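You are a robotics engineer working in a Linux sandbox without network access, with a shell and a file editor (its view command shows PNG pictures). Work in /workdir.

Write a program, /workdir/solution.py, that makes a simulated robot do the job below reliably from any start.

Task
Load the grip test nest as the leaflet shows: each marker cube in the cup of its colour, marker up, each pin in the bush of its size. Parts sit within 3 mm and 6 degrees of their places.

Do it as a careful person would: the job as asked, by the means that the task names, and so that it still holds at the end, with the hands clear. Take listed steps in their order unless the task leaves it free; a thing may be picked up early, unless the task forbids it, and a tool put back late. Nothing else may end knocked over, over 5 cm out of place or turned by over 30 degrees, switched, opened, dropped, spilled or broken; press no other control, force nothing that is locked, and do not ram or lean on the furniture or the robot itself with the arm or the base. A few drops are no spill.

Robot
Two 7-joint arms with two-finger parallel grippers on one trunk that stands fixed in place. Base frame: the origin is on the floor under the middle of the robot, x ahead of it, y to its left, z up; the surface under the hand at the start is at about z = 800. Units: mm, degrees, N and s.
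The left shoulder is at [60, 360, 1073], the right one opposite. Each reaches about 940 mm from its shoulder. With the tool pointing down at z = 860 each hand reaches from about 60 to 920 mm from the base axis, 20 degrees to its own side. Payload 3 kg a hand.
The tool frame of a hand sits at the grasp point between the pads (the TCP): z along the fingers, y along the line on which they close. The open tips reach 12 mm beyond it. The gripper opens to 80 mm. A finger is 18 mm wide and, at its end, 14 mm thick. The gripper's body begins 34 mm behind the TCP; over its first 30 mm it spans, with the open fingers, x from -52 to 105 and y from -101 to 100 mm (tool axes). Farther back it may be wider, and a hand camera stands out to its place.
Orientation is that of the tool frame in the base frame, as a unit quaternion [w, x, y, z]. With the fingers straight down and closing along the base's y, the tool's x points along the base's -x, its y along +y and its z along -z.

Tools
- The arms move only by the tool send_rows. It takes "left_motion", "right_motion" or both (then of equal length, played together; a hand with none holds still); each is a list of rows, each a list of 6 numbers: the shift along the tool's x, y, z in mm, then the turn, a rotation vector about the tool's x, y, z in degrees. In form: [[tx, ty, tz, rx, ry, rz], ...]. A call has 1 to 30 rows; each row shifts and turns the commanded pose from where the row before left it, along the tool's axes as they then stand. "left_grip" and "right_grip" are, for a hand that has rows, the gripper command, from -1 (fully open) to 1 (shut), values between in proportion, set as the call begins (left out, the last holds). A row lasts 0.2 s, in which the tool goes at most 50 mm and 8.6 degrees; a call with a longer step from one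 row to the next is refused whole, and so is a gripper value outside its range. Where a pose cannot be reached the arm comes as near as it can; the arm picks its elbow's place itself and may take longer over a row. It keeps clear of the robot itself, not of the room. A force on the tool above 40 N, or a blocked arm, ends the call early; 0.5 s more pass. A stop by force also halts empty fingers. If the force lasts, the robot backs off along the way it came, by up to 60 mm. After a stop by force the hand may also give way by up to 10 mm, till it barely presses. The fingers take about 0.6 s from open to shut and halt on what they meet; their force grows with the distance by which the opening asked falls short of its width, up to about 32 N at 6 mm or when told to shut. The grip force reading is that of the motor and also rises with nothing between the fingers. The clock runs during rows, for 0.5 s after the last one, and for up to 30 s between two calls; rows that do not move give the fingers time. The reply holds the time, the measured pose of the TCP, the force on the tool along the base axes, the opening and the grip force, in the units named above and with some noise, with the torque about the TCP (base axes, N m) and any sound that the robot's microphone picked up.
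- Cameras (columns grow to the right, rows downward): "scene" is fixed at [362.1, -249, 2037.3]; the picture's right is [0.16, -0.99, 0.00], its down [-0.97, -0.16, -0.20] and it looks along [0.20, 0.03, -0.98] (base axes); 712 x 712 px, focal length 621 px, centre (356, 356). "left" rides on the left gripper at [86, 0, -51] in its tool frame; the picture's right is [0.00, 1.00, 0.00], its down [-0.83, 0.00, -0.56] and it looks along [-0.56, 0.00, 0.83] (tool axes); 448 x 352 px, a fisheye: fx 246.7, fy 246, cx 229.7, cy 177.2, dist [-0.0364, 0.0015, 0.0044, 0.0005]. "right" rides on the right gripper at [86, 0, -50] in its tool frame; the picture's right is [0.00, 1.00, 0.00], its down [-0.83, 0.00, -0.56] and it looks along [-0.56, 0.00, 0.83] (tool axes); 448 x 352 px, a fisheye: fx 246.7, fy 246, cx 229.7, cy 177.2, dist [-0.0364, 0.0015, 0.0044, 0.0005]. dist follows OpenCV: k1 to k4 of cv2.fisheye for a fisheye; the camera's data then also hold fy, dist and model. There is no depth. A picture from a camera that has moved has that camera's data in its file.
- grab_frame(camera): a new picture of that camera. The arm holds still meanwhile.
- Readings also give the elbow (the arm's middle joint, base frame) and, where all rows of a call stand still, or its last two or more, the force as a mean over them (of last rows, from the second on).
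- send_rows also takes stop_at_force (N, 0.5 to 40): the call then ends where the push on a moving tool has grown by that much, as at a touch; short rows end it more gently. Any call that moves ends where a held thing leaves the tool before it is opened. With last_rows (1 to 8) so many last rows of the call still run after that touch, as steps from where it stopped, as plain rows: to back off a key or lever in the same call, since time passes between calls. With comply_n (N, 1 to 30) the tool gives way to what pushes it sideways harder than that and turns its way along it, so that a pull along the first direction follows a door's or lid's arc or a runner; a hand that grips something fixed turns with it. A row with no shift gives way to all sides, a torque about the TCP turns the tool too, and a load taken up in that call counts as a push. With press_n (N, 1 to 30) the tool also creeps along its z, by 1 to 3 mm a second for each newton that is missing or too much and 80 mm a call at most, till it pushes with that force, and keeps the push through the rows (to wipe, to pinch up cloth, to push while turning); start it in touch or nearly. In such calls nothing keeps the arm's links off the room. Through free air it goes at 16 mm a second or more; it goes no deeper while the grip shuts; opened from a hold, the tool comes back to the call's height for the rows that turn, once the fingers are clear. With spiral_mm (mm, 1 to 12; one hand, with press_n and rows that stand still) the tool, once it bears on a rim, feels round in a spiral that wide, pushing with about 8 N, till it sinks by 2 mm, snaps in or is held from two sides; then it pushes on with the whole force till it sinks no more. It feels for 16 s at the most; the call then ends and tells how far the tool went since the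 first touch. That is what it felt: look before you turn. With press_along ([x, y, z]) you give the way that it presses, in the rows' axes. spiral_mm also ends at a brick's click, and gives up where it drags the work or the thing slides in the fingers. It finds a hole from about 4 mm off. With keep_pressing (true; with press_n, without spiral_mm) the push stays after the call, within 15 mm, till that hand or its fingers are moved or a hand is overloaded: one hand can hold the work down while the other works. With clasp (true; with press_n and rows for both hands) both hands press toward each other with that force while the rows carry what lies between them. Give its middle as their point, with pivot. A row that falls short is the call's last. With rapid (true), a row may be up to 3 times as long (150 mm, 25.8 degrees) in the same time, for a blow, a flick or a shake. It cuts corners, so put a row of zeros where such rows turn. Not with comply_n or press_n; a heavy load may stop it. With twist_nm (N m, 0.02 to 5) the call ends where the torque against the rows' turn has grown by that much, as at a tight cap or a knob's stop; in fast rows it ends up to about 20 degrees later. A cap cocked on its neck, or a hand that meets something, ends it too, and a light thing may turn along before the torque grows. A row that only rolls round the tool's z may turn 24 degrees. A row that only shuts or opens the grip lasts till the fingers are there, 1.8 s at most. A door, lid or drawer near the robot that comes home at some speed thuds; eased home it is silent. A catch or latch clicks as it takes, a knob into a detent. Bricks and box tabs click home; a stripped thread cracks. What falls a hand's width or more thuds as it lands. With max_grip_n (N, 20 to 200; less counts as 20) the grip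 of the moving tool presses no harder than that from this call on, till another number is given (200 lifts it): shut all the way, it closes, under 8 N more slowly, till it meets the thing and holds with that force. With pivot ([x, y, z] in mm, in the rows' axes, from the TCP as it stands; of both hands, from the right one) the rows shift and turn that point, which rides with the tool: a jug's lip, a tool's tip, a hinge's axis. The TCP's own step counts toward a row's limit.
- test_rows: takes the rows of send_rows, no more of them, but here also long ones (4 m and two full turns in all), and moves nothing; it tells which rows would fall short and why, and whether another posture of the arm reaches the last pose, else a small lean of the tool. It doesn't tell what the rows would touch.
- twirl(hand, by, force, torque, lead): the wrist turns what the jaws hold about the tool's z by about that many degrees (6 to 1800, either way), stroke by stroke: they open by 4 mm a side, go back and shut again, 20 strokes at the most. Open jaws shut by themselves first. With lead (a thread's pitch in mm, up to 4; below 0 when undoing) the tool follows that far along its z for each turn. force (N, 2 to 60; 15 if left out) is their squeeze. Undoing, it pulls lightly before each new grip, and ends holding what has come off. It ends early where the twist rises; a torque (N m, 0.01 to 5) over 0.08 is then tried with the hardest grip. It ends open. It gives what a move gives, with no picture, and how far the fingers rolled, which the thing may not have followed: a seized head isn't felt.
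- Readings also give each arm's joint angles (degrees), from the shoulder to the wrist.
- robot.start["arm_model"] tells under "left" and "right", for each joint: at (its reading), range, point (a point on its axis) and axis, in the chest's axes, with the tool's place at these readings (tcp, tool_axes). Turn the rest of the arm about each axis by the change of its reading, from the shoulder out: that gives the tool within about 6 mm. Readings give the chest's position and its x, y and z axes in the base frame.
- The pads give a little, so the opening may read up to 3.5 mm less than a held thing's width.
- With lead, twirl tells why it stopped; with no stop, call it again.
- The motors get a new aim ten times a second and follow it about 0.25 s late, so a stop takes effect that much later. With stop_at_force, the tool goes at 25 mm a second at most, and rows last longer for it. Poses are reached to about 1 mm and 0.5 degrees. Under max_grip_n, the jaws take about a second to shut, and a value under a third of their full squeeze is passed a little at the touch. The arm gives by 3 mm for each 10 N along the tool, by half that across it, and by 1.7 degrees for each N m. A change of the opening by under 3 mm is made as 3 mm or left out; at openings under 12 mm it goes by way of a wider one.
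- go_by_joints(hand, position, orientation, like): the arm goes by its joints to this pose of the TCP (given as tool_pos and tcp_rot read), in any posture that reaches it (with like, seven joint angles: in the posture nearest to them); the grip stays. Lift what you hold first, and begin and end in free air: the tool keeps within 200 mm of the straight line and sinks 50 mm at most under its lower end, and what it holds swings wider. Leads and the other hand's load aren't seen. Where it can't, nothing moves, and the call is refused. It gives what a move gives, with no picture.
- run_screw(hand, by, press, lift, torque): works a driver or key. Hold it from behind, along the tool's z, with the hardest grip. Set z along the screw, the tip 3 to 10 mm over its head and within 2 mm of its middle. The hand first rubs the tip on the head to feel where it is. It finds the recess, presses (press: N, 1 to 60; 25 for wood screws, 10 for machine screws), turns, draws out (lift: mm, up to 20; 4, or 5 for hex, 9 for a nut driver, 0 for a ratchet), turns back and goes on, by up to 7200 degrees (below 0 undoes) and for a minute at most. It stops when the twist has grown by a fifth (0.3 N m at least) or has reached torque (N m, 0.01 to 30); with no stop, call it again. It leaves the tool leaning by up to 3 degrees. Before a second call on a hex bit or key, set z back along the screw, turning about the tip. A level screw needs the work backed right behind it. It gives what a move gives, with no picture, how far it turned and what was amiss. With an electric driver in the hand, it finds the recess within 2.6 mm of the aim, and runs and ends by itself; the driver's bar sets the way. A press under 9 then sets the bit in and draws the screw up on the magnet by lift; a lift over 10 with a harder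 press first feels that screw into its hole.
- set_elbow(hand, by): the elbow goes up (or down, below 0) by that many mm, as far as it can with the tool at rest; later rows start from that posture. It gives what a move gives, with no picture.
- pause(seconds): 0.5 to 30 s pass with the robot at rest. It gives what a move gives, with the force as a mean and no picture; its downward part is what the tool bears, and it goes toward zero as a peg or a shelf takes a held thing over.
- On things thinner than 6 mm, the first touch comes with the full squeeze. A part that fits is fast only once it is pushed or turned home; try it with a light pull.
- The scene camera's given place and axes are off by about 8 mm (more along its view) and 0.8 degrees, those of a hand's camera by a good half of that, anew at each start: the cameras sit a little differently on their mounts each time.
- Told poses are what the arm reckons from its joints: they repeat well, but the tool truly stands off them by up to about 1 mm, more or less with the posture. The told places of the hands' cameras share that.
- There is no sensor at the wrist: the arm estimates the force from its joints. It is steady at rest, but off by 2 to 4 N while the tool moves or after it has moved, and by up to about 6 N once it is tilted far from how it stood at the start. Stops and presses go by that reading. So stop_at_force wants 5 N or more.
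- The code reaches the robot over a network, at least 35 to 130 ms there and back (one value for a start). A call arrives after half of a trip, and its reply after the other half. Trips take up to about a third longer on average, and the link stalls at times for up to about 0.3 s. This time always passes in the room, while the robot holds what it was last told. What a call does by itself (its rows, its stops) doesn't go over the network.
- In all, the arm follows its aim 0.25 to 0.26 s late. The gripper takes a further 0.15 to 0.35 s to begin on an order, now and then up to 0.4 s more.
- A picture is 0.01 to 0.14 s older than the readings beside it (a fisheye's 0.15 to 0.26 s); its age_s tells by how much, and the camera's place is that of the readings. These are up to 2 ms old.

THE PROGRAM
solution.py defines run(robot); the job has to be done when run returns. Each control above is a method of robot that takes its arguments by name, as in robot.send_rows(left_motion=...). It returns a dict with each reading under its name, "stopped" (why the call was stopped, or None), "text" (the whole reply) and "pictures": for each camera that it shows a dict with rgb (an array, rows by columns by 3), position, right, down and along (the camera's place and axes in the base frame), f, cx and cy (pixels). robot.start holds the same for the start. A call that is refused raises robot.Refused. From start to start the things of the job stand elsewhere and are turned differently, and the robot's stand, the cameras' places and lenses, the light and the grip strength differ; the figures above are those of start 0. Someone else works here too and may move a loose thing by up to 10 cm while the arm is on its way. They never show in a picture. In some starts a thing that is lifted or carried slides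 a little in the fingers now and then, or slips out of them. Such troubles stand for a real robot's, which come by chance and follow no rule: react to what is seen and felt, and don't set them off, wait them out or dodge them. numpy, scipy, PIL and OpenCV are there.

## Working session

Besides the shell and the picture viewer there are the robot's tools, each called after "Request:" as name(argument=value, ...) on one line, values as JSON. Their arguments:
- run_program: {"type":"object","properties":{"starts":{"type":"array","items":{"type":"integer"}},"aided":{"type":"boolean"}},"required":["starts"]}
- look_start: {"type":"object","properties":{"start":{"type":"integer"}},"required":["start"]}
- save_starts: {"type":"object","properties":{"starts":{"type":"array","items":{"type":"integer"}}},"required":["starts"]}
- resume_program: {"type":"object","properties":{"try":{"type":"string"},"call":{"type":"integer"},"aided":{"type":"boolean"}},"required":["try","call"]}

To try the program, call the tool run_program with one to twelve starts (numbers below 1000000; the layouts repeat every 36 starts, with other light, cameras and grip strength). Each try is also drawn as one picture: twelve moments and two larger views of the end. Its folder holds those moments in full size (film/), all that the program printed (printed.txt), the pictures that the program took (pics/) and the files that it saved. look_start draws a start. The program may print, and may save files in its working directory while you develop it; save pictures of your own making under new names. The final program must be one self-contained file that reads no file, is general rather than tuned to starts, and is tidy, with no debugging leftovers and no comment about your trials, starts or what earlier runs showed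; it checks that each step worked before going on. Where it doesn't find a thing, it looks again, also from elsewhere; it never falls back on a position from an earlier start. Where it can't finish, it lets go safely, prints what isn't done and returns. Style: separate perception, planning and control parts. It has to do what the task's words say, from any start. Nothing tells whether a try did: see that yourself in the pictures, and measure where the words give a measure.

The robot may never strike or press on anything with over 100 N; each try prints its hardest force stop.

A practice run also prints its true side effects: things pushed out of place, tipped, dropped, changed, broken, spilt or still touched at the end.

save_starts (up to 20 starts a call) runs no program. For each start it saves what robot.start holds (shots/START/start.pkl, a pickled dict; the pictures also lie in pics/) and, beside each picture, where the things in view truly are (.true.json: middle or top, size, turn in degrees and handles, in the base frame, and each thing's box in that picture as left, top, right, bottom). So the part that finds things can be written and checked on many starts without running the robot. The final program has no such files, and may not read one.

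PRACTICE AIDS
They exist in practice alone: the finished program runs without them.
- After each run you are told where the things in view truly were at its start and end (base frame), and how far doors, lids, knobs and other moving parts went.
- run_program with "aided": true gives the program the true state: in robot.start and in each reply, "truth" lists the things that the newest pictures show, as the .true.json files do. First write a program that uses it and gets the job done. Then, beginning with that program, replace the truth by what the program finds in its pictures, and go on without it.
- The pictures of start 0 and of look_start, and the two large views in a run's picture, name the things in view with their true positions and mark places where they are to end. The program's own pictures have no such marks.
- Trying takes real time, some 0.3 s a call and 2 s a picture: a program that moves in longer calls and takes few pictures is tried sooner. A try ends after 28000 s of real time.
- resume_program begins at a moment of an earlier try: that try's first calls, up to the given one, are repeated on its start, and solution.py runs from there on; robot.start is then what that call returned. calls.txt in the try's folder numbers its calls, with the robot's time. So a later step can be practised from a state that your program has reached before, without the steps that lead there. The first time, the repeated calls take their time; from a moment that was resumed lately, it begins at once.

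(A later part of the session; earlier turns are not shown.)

```bash
cd /workdir && ls runs | tail -20 && cat build.sh && wc -l src/*.py && cd dev && timeout 200 python summary.py 021 v | head -150
```

```text
013_start13
013_start2
013_start21
014_start110
014_start111
014_start112
015_start0
016_start0
016_start10
017_start2
017_start21
017_start7
018_start21
019_start21
020_start14
020_start22
020_start3
021_start17
021_start26
021_start4
#!/bin/bash
cd /workdir; cat src/[a-z]_*.py > core.py
if [ "$1" = dev ]; then cat core.py dev/hooks.py $2 > solution.py; fi
if [ "$1" = final ]; then cp core.py solution.py; fi
   196 src/a_geometry.py
   387 src/b_shapes.py
   223 src/c_view.py
   217 src/d_detect.py
   383 src/e_world.py
   403 src/f_plan.py
   486 src/g_control.py
  2295 total
/021_start17 maxF 8 press 1 spirals 0 nest ['#550 [-2.1  1.8  0.4]'] | scene d {'nest': [-2.0, 1.0, 0.0], 'rack': [0.0, -0.0, 0.0], 'pin b': [-1.0, -0.0, 0.0]}
    INJECT drop blue [ 682.8 -581. 898.7]
    SETBACK it slipped out of the fingers
     DISCOVER blue [ 679.2 -583.88 818. ] 3 True [ 680.25 -582.46 819.14] y-2.3 t90.0 m0.78 None 0.5s
    INJECT drop yellow [626.3 -91.6 929. ]
    SETBACK it slipped out of the fingers
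     DISCOVER yellow [ 631.21 -151.75 818. ] 3 True [ 631.33 -150.13 818.74] y2.1 t179.9 m0.95 None 2.7s
    SETBACK the left arm fell short of its aim
    SETBACK the fingers met something on the way down
     DISCOVER yellow [ 701.02 -543.01 818. ] 3 True [ 700.04 -540.25 818.73] y-29.5 t90.2 m0.90 None 0.5s
    INJECT drop red [ 676.1 -157.5 931.8]
    SETBACK it slipped out of the fingers
     DISCOVER red [680.03 -99.2 818. ] 3 True [ 675.48 -101.53 818.74] y-0.2 t179.9 m0.94 None 2.4s
    INJECT drop green [ 420. -275. 926.2]
    SETBACK it slipped out of the fingers
     DISCOVER green [ 367.67 -260.94 818. ] 3 True [ 366.26 -260.79 818.77] y75.2 t179.9 m0.88 None 2.2s
    SETBACK it slipped out of the fingers
     DISCOVER orange [530.05 -69. 818. ] 3 True [528.77 -69.78 826.96] y-99.4 t0.1 m0.98 rack 1.0s
    INJECT drop orange [ 643.1 -135.1 921.9]
    SETBACK it slipped out of the fingers
     DISCOVER orange [ 639.26 -114.86 818. ] 3 True [ 639.17 -112.9 819.29] y4.5 t179.9 m0.95 None 2.3s
    SETBACK it slipped out of the fingers
     DISCOVER orange [681.75 -72.86 818. ] 3 True [681.3 -72.38 818.43] y11.9 t179.9 m0.95 None 2.3s
    SETBACK it did not come to rest at the height of its place
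/021_start26 maxF 6 press 0 spirals 0 nest [] | scene d {'nest': [0.0, 1.0, 0.0], 'rack': [-0.0, -0.0, 0.0], 'pin b': [-1.0, -2.0, -0.0]}
       held copper [-3.56 -2.08 23.43] d [-3.95 -2.08 8.73 -0.28 -4.68 -0.04] m0.63 n36 0.8s
    INJECT drop blue [ 807.9 -474. 905. ]
    SETBACK it slipped out of the fingers
     DISCOVER blue [ 804.56 -480.52 818. ] 3 True [ 802.15 -480.85 818.61] y127.4 t89.9 m0.85 None 0.6s
    INJECT drop yellow [734.2 -96.8 936.3]
    SETBACK it slipped out of the fingers
     DISCOVER yellow [ 735.26 -106.64 818. ] 3 True [ 737.57 -106.14 819.07] y31.6 t90.1 m0.96 None 1.0s
    SETBACK the fingers did not close on it squarely
     DISCOVER yellow [474.89 -29.6 818. ] 3 True [471.7 -26.54 818.93] y-111.2 t0.1 m0.98 None 0.8s
    INJECT drop red [460.5 53.5 893.8]
    SETBACK it slipped out of the fingers
     DISCOVER red [471.33 46.55 818. ] 3 True [470. 47.59 818.96] y-74.1 t90.0 m0.93 None 0.5s
    INJECT drop green [ 717. -101.5 935.4]
    SETBACK it slipped out of the fingers
     DISCOVER green [ 721.1 -102.99 818. ] 3 True [720.65 -99.73 818.72] y76.6 t180.0 m0.86 None 2.9s
     DISCOVER green [ 478.12 -100.53 818. ] 3 True [ 478.33 -100.57 818.41] y-28.1 t90.0 m0.96 None 0.5s
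    INJECT drop orange [ 549.3 -132.4 941.2]
    SETBACK it slipped out of the fingers
     DISCOVER orange [ 557.06 -132.6 818. ] 3 True [ 553.29 -131.96 818.64] y157.9 t90.0 m0.95 None 1.0s
    SETBACK it did not come to rest at the height of its place
    SETBACK it did not come to rest at the height of its place
    SETBACK it did not come to rest at the height of its place
    SETBACK it did not come to rest at the height of its place
    SETBACK it did not come to rest at the height of its place
    SETBACK it did not come to rest at the height of its place
    SETBACK it did not come to rest at the height of its place
    SETBACK it did not come to rest at the height of its place
    SETBACK it did not come to rest at the height of its place
    SETBACK it did not come to rest at the height of its place
    SETBACK it did not come to rest at the height of its place
    SETBACK it did not come to rest at the height of its place
    SETBACK it did not come to rest at the height of its place
    SETBACK it did not come to rest at the height of its place
    SETBACK it did not come to rest at the height of its place
    SETBACK it did not come to rest at the height of its place
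    SETBACK it did not come to rest at the height of its place
    SETBACK it did not come to rest at the height of its place
    SETBACK it did not come to rest at the height of its place
    SETBACK it did not come to rest at the height of its place
    SETBACK it did not come to rest at the height of its place
    SETBACK it did not come to rest at the height of its place
    SETBACK it did not come to rest at the height of its place
    SETBACK it did not come to rest at the height of its place
    SETBACK it did not come to rest at the height of its place
    SETBACK it did not come to rest at the height of its place
    SETBACK it did not come to rest at the height of its place
     DISCOVER copper [828.09 354.61 818. ] 3 False None 12.1s
     DISCOVER copper [815.52 338.16 818. ] 3 False None 11.7s
     DISCOVER copper [482.9 100.59 818. ] 3 True [484.14 92.8 829.83] y-0.0 t0.1 m0.91 None 4.2s
s/021_start4 maxF 10 press 1 spirals 0 nest ['#597 [1.3 5.3 2.1]'] | scene d {'nest': [4.0, 5.0, 2.0], 'rack': [1.0, 2.0, 0.0], 'pin b': [-0.0, -0.0, 0.0]}
    INJECT drop blue [ 617.5 -402.4 895.3]
    SETBACK it slipped out of the fingers
     DISCOVER blue [ 621.64 -388.42 818. ] 3 True [ 621.23 -392.89 818.99] y145.0 t90.0 m0.83 None 1.0s
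    INJECT drop yellow [410.2 105.7 919.1]
    SETBACK it slipped out of the fingers
     DISCOVER yellow [381.31 109.43 818. ] 3 True [376.84 112.98 819. ] y66.5 t179.9 m0.95 None 2.2s
    SETBACK the fingers did not close on it squarely
     DISCOVER yellow [434.27 185.87 818. ] 3 True [429.72 188.32 818.84] y67.1 t180.0 m0.96 None 2.6s
    INJECT drop red [402.1 -65.4 926.7]
    SETBACK it slipped out of the fingers
     DISCOVER red [452.07 -75.39 818. ] 3 True [447.98 -75.09 819.18] y167.6 t180.0 m0.95 None 2.6s
    INJECT drop green [729.2 -72.9 933.8]
    SETBACK it slipped out of the fingers
     DISCOVER green [ 696.61 -101.92 818. ] 3 True [ 696.16 -101.32 818.41] y42.0 t179.9 m0.95 None 2.9s
    SETBACK the way is out of the right arm's reach
    SETBACK the way is out of the right arm's reach
    INJECT drop orange [715.6 -36.5 937.6]
    SETBACK it slipped out of the fingers
     DISCOVER orange [717.3 -39.68 818. ] 3 True [712.31 -37.93 818.89] y-179.5 t90.1 m0.94 None 0.6s
    SETBACK it slipped out of the fingers
     DISCOVER copper [620.39 19.21 818. ] 3 True [620.07 19.52 827.7 ] y-19.8 t68.0 m0.94 None 1.6s
    SETBACK it slipped out of the fingers
     DISCOVER copper [574.11 -63.46 818. ] 3 False None 12.9s
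     DISCOVER copper [506.41 -40.49 818. ] 3 False None 12.1s
     DISCOVER copper [574.62 128.87 818. ] 3 False None 10.8s
     DISCOVER copper [515.18 -9.75 818. ] 3 False None 11.8s
     DISCOVER copper [608.69 -67.02 818. ] 3 False None 12.5s
     DISCOVER copper [816.55 237.73 818. ] 3 False None 12.7s
     DISCOVER copper [615. 25.72 818. ] 3 True [614.29 21.02 827.78] y-0.3 t70.4 m0.92 None 1.7s
    SETBACK it slipped out of the fingers
     CHECK blue lost
     CHECK yellow lost
     CHECK green lost
     CHECK orange lost
     DISCOVER blue [ 667.21 -226.06 818. ] 3 True [ 650.21 -228.53 867.53] y-59.9 t21.7 m0.87 None 3.6s
     DISCOVER yellow [ 745.35 -197.23 818. ] 3 True [ 711.83 -260.11 828.68] y70.9 t179.9 m0.91 None 2.6s
     DISCOVER green [ 613.58 -173.83 818. ] 3 True [ 601.46 -192.45 838.82] y-84.3 t142.7 m0.92 None 16.1s
     DISCOVER orange [ 580.09 -276.63 818. ] 3 True [ 576.38 -276.48 843.11] y-145.7 t31.4 m0.96 None 1.3s
     DISCOVER copper [ 745.31 -197.23 818. ] 3 False None 12.1s
     DISCOVER copper [ 667.21 -226.07 818. ] 3 True [ 671.36 -142.81 818.22] y24.4 t89.9 m0.70 None 14.2s
    SETBACK it slipped out of the fingers
     DISCOVER green [ 549.25 -448.73 818. ] 3 True [ 550. -448.36 818.81] y80.8 t179.9 m0.96 None 2.1s
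    SETBACK it slipped out of the fingers
     DISCOVER green [ 613.07 -149.98 818. ] 3 True [ 599.64 -149.66 842.97] y-107.5 t32.6 m0.92 None 4.6s
    SETBACK it slipped out of the fingers
     DISCOVER brass [534.13 -95.62 818. ] 3 True [534.27 -95.63 808.16] y164.2 t89.9 m0.95 None 1.9s
    SETBACK stopped in row 11 (right hand): the arm was blocked; the commanded pose is now the measured one
    SETBACK it slipped out of the fingers
     DISCOVER brass [ 411.9 -559.3 818. ] 3 False None 11.8s
     DISCOVER brass [ 390.92 -589.02 818. ] 3 False None 9.9s
     DISCOVER brass [ 331.19 -650.96 818. ] 3 False None 10.6s
     DISCOVER brass [ 701.83 -619.07 818. ] 3 False None 13.2s
     DISCOVER brass [ 238.28 -460.74 818. ] 3 False None 10.0s
     DISCOVER brass [ 359.78 -606.03 818. ] 3 False None 9.5s
     DISCOVER brass [ 351.1 -633.69 818. ] 3 False None 9.7s
     DISCOVER brass [ 747.74 -624.91 818. ] 3 False None 13.5s
     DISCOVER brass [ 689.16 -620.98 818. ] 3 False None 13.7s
     DISCOVER brass [ 733.68 -626.91 818. ] 3 False None 13.2s
     DISCOVER brass [ 706.07 -622.58 818. ] 3 False None 12.4s
     DISCOVER brass [ 750.49 -628.26 818. ] 3 False None 13.5s
     DISCOVER brass [ 682.55 -608.81 818. ] 3 False None 12.9s
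     DISCOVER brass [ 703.35 -607.75 818. ] 3 False None 13.1s
     DISCOVER brass [ 747.85 -613.73 818. ] 3 False None 12.6s
     DISCOVER brass [ 679.39 -595.91 818. ] 3 False None 12.6s
     DISCOVER brass [ 703.22 -589.01 818. ] 3 False None 12.3s
     DISCOVER brass [ 746.95 -596.68 818. ] 3 False None 12.7s
     DISCOVER brass [573.49 -68.61 818. ] 3 False None 11.2s
     DISCOVER brass [ 789.87 -611.46 818. ] 3 False None 12.4s
     DISCOVER brass [ 310.47 -493.12 818. ] 3 False None 9.9s
     DISCOVER brass [ 588.17 -547.34 818. ] 3 False None 13.9s
     DISCOVER brass [ 659.44 -547.16 818. ] 3 False None 14.0s
     DISCOVER brass [ 638.33 -453.2 818. ] 3 False None 13.4s
    Traceback (most recent call last):
```

```bash
cd /workdir && cat src/g_control.py
```

```text
# ======================================================================================
# Control
# ======================================================================================

STILL = [[0.0] * 6]
ROWS_PER_CALL = 30
TOUCH_FORCE, PUSH_FORCE = 7.0, 10.0
ATTEMPTS = 24  # picks, carries and setbacks in one round
ROUNDS = 6  # for each part; one that comes to a dead end counts double
NEAR_NEST = 260.0  # from its middle, of a fall that may upset what is loaded
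SWEEP = [(x, y, SEARCH_Z) for y in (-800.0, -500.0, -200.0, 100.0, 400.0) for x in (450.0, 780.0)]


class Setback(Exception):
    """A step did not work, but the job can go on from a fresh look."""

    blame = 7.0  # the cost, in planning, of trying the same pose again


class Slip(Setback):
    """The part has left the fingers, which says little against the way it was held."""

    blame = 2.0


class Blocked(Setback):
    """The hand has met something where the way should have been free."""


class DeadEnd(Exception):
    """More tries of the same kind would not help with a part."""


class Stuck(DeadEnd):
    """No hand can take the part where it lies."""


class Arm:
    """One arm with its gripper and camera, and the part that it holds."""

    def __init__(self, robot, hand):
        self.robot, self.hand, self.mount = robot, hand, Mount()
        self.part = self.grip = None
        self.caution = 0.0  # added to the room that its paths leave
        self.misses = 0  # how often the part has failed to go down in its present grip
        self.note(robot.start)
        camera = View(robot.start["pictures"][hand], self.mount).told
        self.tool_from_camera = inverse(camera) @ self.tool

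    def note(self, reply):
        w, x, y, z = reply[f"{self.hand}_tcp_rot"]
        self.tool = pose(reply[f"{self.hand}_tool_pos"], Rotation.from_quat((x, y, z, w)).as_matrix())
        self.opening = reply[f"{self.hand}_width"]
        self.joints = np.array(reply[f"{self.hand}_joint angles"])

    def call(self, control, **arguments):
        try:
            return getattr(self.robot, control)(**arguments)
        except self.robot.Refused as refusal:
            raise Setback(f"the robot refused {control}: {refusal}") from refusal

    def look(self):
        picture = self.call("grab_frame", camera=self.hand)["pictures"][self.hand]
        return View(picture, self.mount, self.tool_from_camera, self.opening)

    # Moving

    def send(self, rows, opening=None, **options):
        """Plays the rows and returns why they were stopped, if they were."""
        if opening is not None:
            options[f"{self.hand}_grip"] = 1.0 - opening / 40.0
        for first in range(0, len(rows), ROWS_PER_CALL):
            options[f"{self.hand}_motion"] = rows[first:first + ROWS_PER_CALL]
            reply = self.call("send_rows", **options)
            self.note(reply)
            if self.part and self.opening < self.part.width(self.grip) - 4.5:
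                self.part.whereabouts = pos(self.tool)
                self.part = self.grip = None
                raise Slip("it slipped out of the fingers")
            if reply["stopped"]:
                return reply["stopped"]
        return None

    def follow(self, poses, step=20.0, opening=None, **options):
        """Goes through the poses in free air."""
        rows = rows_along(np.array([self.tool, *poses]), step) + STILL
        stopped = self.send(rows, opening, **options)
        if stopped or not within(apart(self.tool, poses[-1]), (8.0, 4.0)):
            self.send(STILL * 3)
            self.caution += 25.0
            raise Blocked(stopped or f"the {self.hand} arm fell short of its aim")

    def sink_to(self, goal):
        """Goes slowly down to the goal, ready to stop at a touch."""
        self.follow([goal], 5.0, stop_at_force=TOUCH_FORCE)

    def reaches(self, path):
        rows = rows_along(np.array([self.tool, *path]), 120.0, 25.0)[:ROWS_PER_CALL]
        return "fall short" not in self.call("test_rows", **{f"{self.hand}_motion": rows})["text"]

    def travel(self, goal, world, opening=None, onward=()):
        """Goes over everything on the bench to the goal, or to as low above it as is safe.

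        It takes a way from whose end the arm can go on to the onward poses.
        """
        body, obstacles = gripper(max(self.opening, opening or 0.0)), world.obstacles()
        if self.part:
            body += self.part.solid.placed(self.grip)
            obstacles += obstacles.placed(pose(SLIDE * Z))
        obstacles += keep_out(world, self.part)
        margin = min(self.caution, 100.0) + (16.0 if self.part else 24.0)
        for other_way, bend in itertools.product((False, True), (0.0, 0.5, 1.0)):
            path = plan_path(self.hand, self.tool, self.joints[-1], goal, body, obstacles, margin,
                             bend, other_way)
            if self.reaches([*path, *onward]):
                return self.follow(path, 30.0 if self.part else 45.0, opening)
        raise Setback(f"the way is out of the {self.hand} arm's reach")

    def park(self, world):
        """Goes out of the way, and brings back an elbow that has wandered."""
        home = PARKED[self.hand]
        if apart(self.tool, home)[0] > 20.0:
            self.travel(home, world)
        if np.abs(self.joints - PARKED_JOINTS).max() > 6.0:
            x, y, z, w = Rotation.from_matrix(rot(home)).as_quat().tolist()
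            self.note(self.call("go_by_joints", hand=self.hand, position=pos(home).tolist(),
                                orientation=[w, x, y, z], like=PARKED_JOINTS))

    def rise(self, height):
        self.follow([drawn_back(self.tool, height)], 18.0)

    def feel_along(self, shift, step):
        """Goes slowly by the shift, or till it touches something."""
        poses = np.array([self.tool, shifted(self.tool, shift)])
        self.send(rows_along(poses, step), stop_at_force=TOUCH_FORCE)

    def press_down(self):
        self.send(STILL * 15, press_n=PUSH_FORCE, press_along=(-rot(self.tool)[2]).tolist())

    def height_over(self, goal):
        return pos(self.tool)[2] - pos(goal)[2]

    # Handling a part

    def take(self, part, place, grasp):
        """Lowers the open fingers round the part at that place, grips it and lifts it."""
        self.follow([drawn_back(grasp, 55.0)])
        self.feel_along(pos(grasp) - pos(self.tool), 3.5)
        if self.height_over(grasp) > 3.0:
            self.rise(65.0 - self.height_over(grasp))
            raise Setback("the fingers met something on the way down")
        grip = clamped(part, inverse(self.tool) @ place)
        opened = self.opening
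        self.send(STILL * 6, opening=0.0)
        if not -4.0 < self.opening - part.width(grip) < 2.0:
            self.send(STILL * 4, opening=opened)
            self.rise(65.0)
            raise Setback("the fingers did not close on it squarely")
        self.part, self.grip, self.misses = part, grip, 0
        self.rise(36.0)

    def line_up(self, goal):
        """Sinks in short steps till the foot of the held part is right over its place."""
        foot = pos(self.grip) - self.part.drop(goal @ self.grip) * rot(goal)[2]
        for _ in range(3):
            error = (transform(goal, foot) - transform(self.tool, foot)) * (1, 1, 0)
            if np.linalg.norm(error) > 0.4:
                self.follow([shifted(self.tool, 0.6 * error - 1.7 * Z)])

    def set_down(self, goal, depth):
        """Lowers the held part by feel; depth is that of its seat, or 0 on the bench."""
        slack = depth / 2 if depth else 14.0
        self.feel_along(-(self.height_over(goal) + 9.0) * Z, 2.2)
        if depth and self.height_over(goal) > slack:  # it may be on the chamfer
            self.press_down()
        if not -6.5 < self.height_over(goal) < slack:
            self.misses += 1
            self.rise(depth + 25.0 - self.height_over(goal))
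            raise Setback("it did not come to rest at the height of its place")

    def let_go(self):
        opening = open_for(self.part, self.grip)
        self.part = self.grip = None
        self.send(STILL * 4, opening=opening)
        self.rise(65.0)


class Job:
    """Surveys the bench, loads the parts one by one and checks the result."""

    def __init__(self, robot):
        self.world, self.scene_mount = World(), Mount()
        self.arms = {hand: Arm(robot, hand) for hand in HANDS}
        self.first_overview = self.overview_before_part = None
        self.trials, self.searched = [], defaultdict(list)

    def holding_arm(self):
        return next((arm for arm in self.arms.values() if arm.part), None)

    def make_way_for(self, hand):
        """Parks the arms, all but the one named."""
        for arm in self.arms.values():
            if arm.hand != hand:
                arm.park(self.world)

    @contextlib.contextmanager
    def trying(self, arm, tool):
        """Holds a setback against the tool pose at which it came about."""
        try:
            yield
        except Setback as setback:
            self.trials.append(Trial(arm.hand, tool, setback.blame))
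            raise

    @staticmethod
    def persist(step, tries=4):
        """Repeats a step that meets with a setback."""
        for _ in range(tries - 1):
            try:
                return step()
            except Setback as setback:
                print(f"Trying again: {setback}")
        return step()

    # Looking

    def scene_view(self):
        """A picture of the whole bench with the arms out of the way."""
        self.make_way_for(None)
        reply = self.arms["right"].call("grab_frame", camera="scene")
        return View(reply["pictures"]["scene"], self.scene_mount)

    def overview(self):
        view = self.scene_view()
        self.world.glance(view)
        return view

    def look_round(self, target, headings=(-60, 0, 60), distance=230.0, hand=None):
        """Views of a point from several sides, by the given hand or else the nearer one."""
        hand = hand or min(HANDS, key=lambda side: np.linalg.norm(target - SHOULDERS[side]))
        self.make_way_for(hand)
        views = []
        for heading in headings:
            vantage = plan_view(self.world, hand, target, heading, distance)
            if vantage is not None:
                with contextlib.suppress(Setback):
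                    self.arms[hand].travel(vantage, self.world, opening=80.0)
                    views.append(self.arms[hand].look())
        return views

    def sweep(self):
        """Views of the whole bench from the hands, one after the other."""
        for point in np.array(SWEEP):
            yield from self.look_round(point, (0,), 330.0)

    def survey(self):
        """Finds the fixtures, and how the three cameras sit."""
        world = self.world
        self.overview()
        for thing in world.fixtures:
            if thing.pose is None and not any(world.see(thing, [v], UPRIGHT) for v in self.sweep()):
                raise Setback(f"the {thing.name} was not found")
        racked, measured = world.contents(world.rack), []
        for hand, things, beside in (("right", [world.nest], world.bench),
                                     ("left", racked or [world.rack], world.block)):
            middle = np.mean([pos(thing.pose) for thing in things], axis=0)
            views = self.look_round(middle, (-50, 0, 50), 260.0, hand)
            if len(views) < 2 or not world.calibrate_hand(things, views):
                raise Setback(f"the {hand} camera's views do not agree")
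            measured += things
            if world.see(beside, views, ON_LEVEL, CLEAR_FIT):
                measured.append(beside)
        self.first_overview = self.overview_before_part = self.scene_view()
        world.calibrate_scene(self.first_overview, measured)
        for part in world.contents(None):
            world.see(part, [self.first_overview], ON_LEVEL)

    def search_at(self, part, spot):
        self.searched[part].append(spot)
        views = self.look_round(spot)
        return bool(views) and self.world.discover(part, views, spot)

    def find(self, part):
        """Follows up what the overview suggests, then goes over the whole bench."""
        earlier = [self.overview_before_part, self.first_overview]
        leads = self.world.leads(part, self.overview(), earlier, PARKED_ARMS, self.searched[part])
        if any(self.search_at(part, spot) for spot in leads[:8]):
            return
        for view in self.sweep():
            if any(self.search_at(part, spot) for spot in self.world.coloured_spots(part, view)[:2]):
                return
        raise DeadEnd("it was not found")

    def inspect(self):
        world = self.world
        self.overview()
        views = self.look_round(pos(world.nest.pose) + 40.0 * Z, (-40, 40), hand="right")
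        if not views:
            raise Setback("the nest could not be looked at")
        for part in world.contents(world.nest):
            world.confirm(part, views)

    def nest_upset_by(self, part):
        """Whether the part has knocked others out of their seats in its fall."""
        nest = self.world.nest
        loaded = self.world.contents(nest)
        if loaded and np.hypot(*(part.whereabouts - pos(nest.pose))[:2]) < NEAR_NEST:
            self.persist(self.inspect)
        return any(other.holder is not nest for other in loaded)

    # Loading

    def choose_transfer(self, part, to_seat):
        """The next carry; the part is searched for where it is lost or seems out of reach."""
        for _ in range(2):
            if part.pose is not None:
                plan = plan_transfer(self.world, part, self.trials, to_seat)
                if plan:
                    return plan
                self.world.forget(part)
            self.find(part)
        plan = plan_transfer(self.world, part, self.trials, to_seat)
        if plan is None:
            raise Stuck("no hand can take it where it lies")
        return plan

    def fetch(self, part, to_seat):
        """Picks the part up, after a look from just above it."""
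        world = self.world
        for _ in range(4):
            plan = self.choose_transfer(part, to_seat)
            if to_seat and part.holder is world.nest:
                return
            self.make_way_for(plan.hand)
            arm, expected = self.arms[plan.hand], part.pose
            grasp = expected @ inverse(plan.grip)
            with self.trying(arm, grasp):
                arm.travel(drawn_back(grasp, 70.0), world, plan.opening, [grasp])
                if not world.see(part, [arm.look()]):
                    self.overview()
                    if within(part.misfit(part.pose, expected), (6.0, 6.0)):
                        world.forget(part)
                    continue
                place = world.at_rest(part)
                grasp = place @ inverse(plan.grip)
                clear = gripper(plan.opening).gap(grasp, world.obstacles(part)) > 0
                if clear and within(part.misfit(place, expected), (6.0, 6.0)):
                    world.forget(part)
                    return arm.take(part, place, grasp)
        raise Setback("it does not stay in one place")

    def aim(self, arm, plan, nest_at_planning):
        """Looks at the held part and the nest; returns the tool pose that puts the part in place."""
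        view, nest = arm.look(), self.world.nest
        arm.grip = see_held(arm.part, arm.grip, view, self.world.solids().grown(2.0))
        target = plan.target
        if plan.seated:
            view.hand += arm.part.solid.grown(1.0).placed(view.tool @ arm.grip)
            if not self.world.see(nest, [view], ON_LEVEL if arm.part.round else TRACK):
                arm.caution += 50.0
                raise Setback("the nest is not in sight")
            target = nest.pose @ inverse(nest_at_planning) @ target
        return target @ inverse(arm.grip)

    def approach(self, arm, plan, depth):
        """Brings the part close over its place; returns the goal, or None if that has changed."""
        nest, planned = self.world.nest.pose, plan.target @ inverse(arm.grip)
        arm.travel(shifted(planned, (depth + 20.0) * Z), self.world, onward=[planned])
        rough = self.aim(arm, plan, nest)
        if not within(apart(rough, planned), (10.0, 6.0)):
            return None
        arm.sink_to(shifted(rough, (depth + HOVER) * Z))
        if not plan.seated:
            return rough
        goal = self.aim(arm, plan, nest)
        if not within(apart(goal, rough), (4.0, 2.0)):
            return None
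        arm.line_up(goal)
        return goal

    def deliver(self, arm, to_seat):
        """Puts the held part into its seat or on the bench; False if that needs a new plan."""
        world, part = self.world, arm.part
        plan = plan_place(world, part, arm.hand, arm.grip[None], np.zeros(1), pos(arm.tool),
                          self.trials, to_seat and arm.misses < 2)
        if plan is None:
            raise Setback("there is no place for it")
        depth = world.nest.depth(part) if plan.seated else 0.0
        with self.trying(arm, plan.target @ inverse(arm.grip)):
            goal = self.approach(arm, plan, depth)
            if goal is None:
                return False
            arm.set_down(goal, depth)
        world.put(part, goal @ arm.grip)
        world.set_holder(part, world.nest if plan.seated else None)
        arm.let_go()
        if plan.seated:
            world.confirm(part, [arm.look()])
        else:
            self.trials.append(Trial(None, part.pose, REGRASP_COST))
        return True

    def move(self, part, to_seat=True):
        """Brings the part into its seat or else onto a bare spot, going on after setbacks."""
        self.trials = []
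        for arm in self.arms.values():
            arm.caution = 0.0
        self.overview_before_part = self.persist(self.overview)
        for _ in range(ATTEMPTS):
            try:
                if self.holding_arm():
                    self.searched[part].clear()
                    if self.deliver(self.holding_arm(), to_seat) and not to_seat:
                        return
                elif to_seat and part.holder is self.world.nest:
                    return
                else:
                    self.fetch(part, to_seat)
            except Setback as setback:
                print(f"{part.name}: {setback}")
                if isinstance(setback, Blocked):
                    with contextlib.suppress(Setback):
                        self.overview()
                if isinstance(setback, Slip) and self.nest_upset_by(part):
                    return
        self.empty_hands()
        raise DeadEnd("there were too many setbacks")

    def load(self, part):
        """Seats the part; one that lies between loaded parts is first dug out from among them."""
        try:
            self.move(part)
        except Stuck:
            blockers = in_the_way(self.world, part)
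            if not blockers:
                raise
            print(f"{part.name}: making room by taking out", ", ".join(b.name for b in blockers))
            for other in [*blockers, part]:
                self.move(other, to_seat=False)

    def load_all(self):
        """Keeps loading the first part in the leaflet's order that is not in the nest.

        Parts that have gone astray are all found first, so that no hand runs into them.
        """
        rounds = Counter()
        while pending := [part for part in self.world.to_do() if rounds[part] < ROUNDS]:
            lost = [part for part in pending if part.pose is None]
            part, step = (lost[0], self.find) if lost else (pending[0], self.load)
            rounds[part] += 1
            try:
                step(part)
            except (DeadEnd, Setback) as trouble:
                rounds[part] += 1
                print(f"{part.name}: {trouble}")
            if not self.world.to_do():
                self.persist(self.inspect)

    def empty_hands(self):
        """Sets down a part that is still held: on a bare spot, or else straight below."""
        for _ in range(4):
            if self.holding_arm():
                with contextlib.suppress(Setback):
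                    self.deliver(self.holding_arm(), to_seat=False)
        arm = self.holding_arm()
        if arm:
            with contextlib.suppress(Setback):
                arm.feel_along((TABLE_Z - pos(arm.tool)[2]) * Z, 3.5)
                arm.let_go()

    def run(self):
        try:
            self.persist(self.survey)
            self.load_all()
        except Setback as setback:
            print(f"Stopping: {setback}")
        self.empty_hands()
        for arm in self.arms.values():
            with contextlib.suppress(Setback):
                arm.park(self.world)
        names = ", ".join(part.name for part in self.world.to_do())
        print(f"Not done. Not in the nest: {names}." if names else "All parts are in the nest.")


def run(robot):
    Job(robot).run()
```

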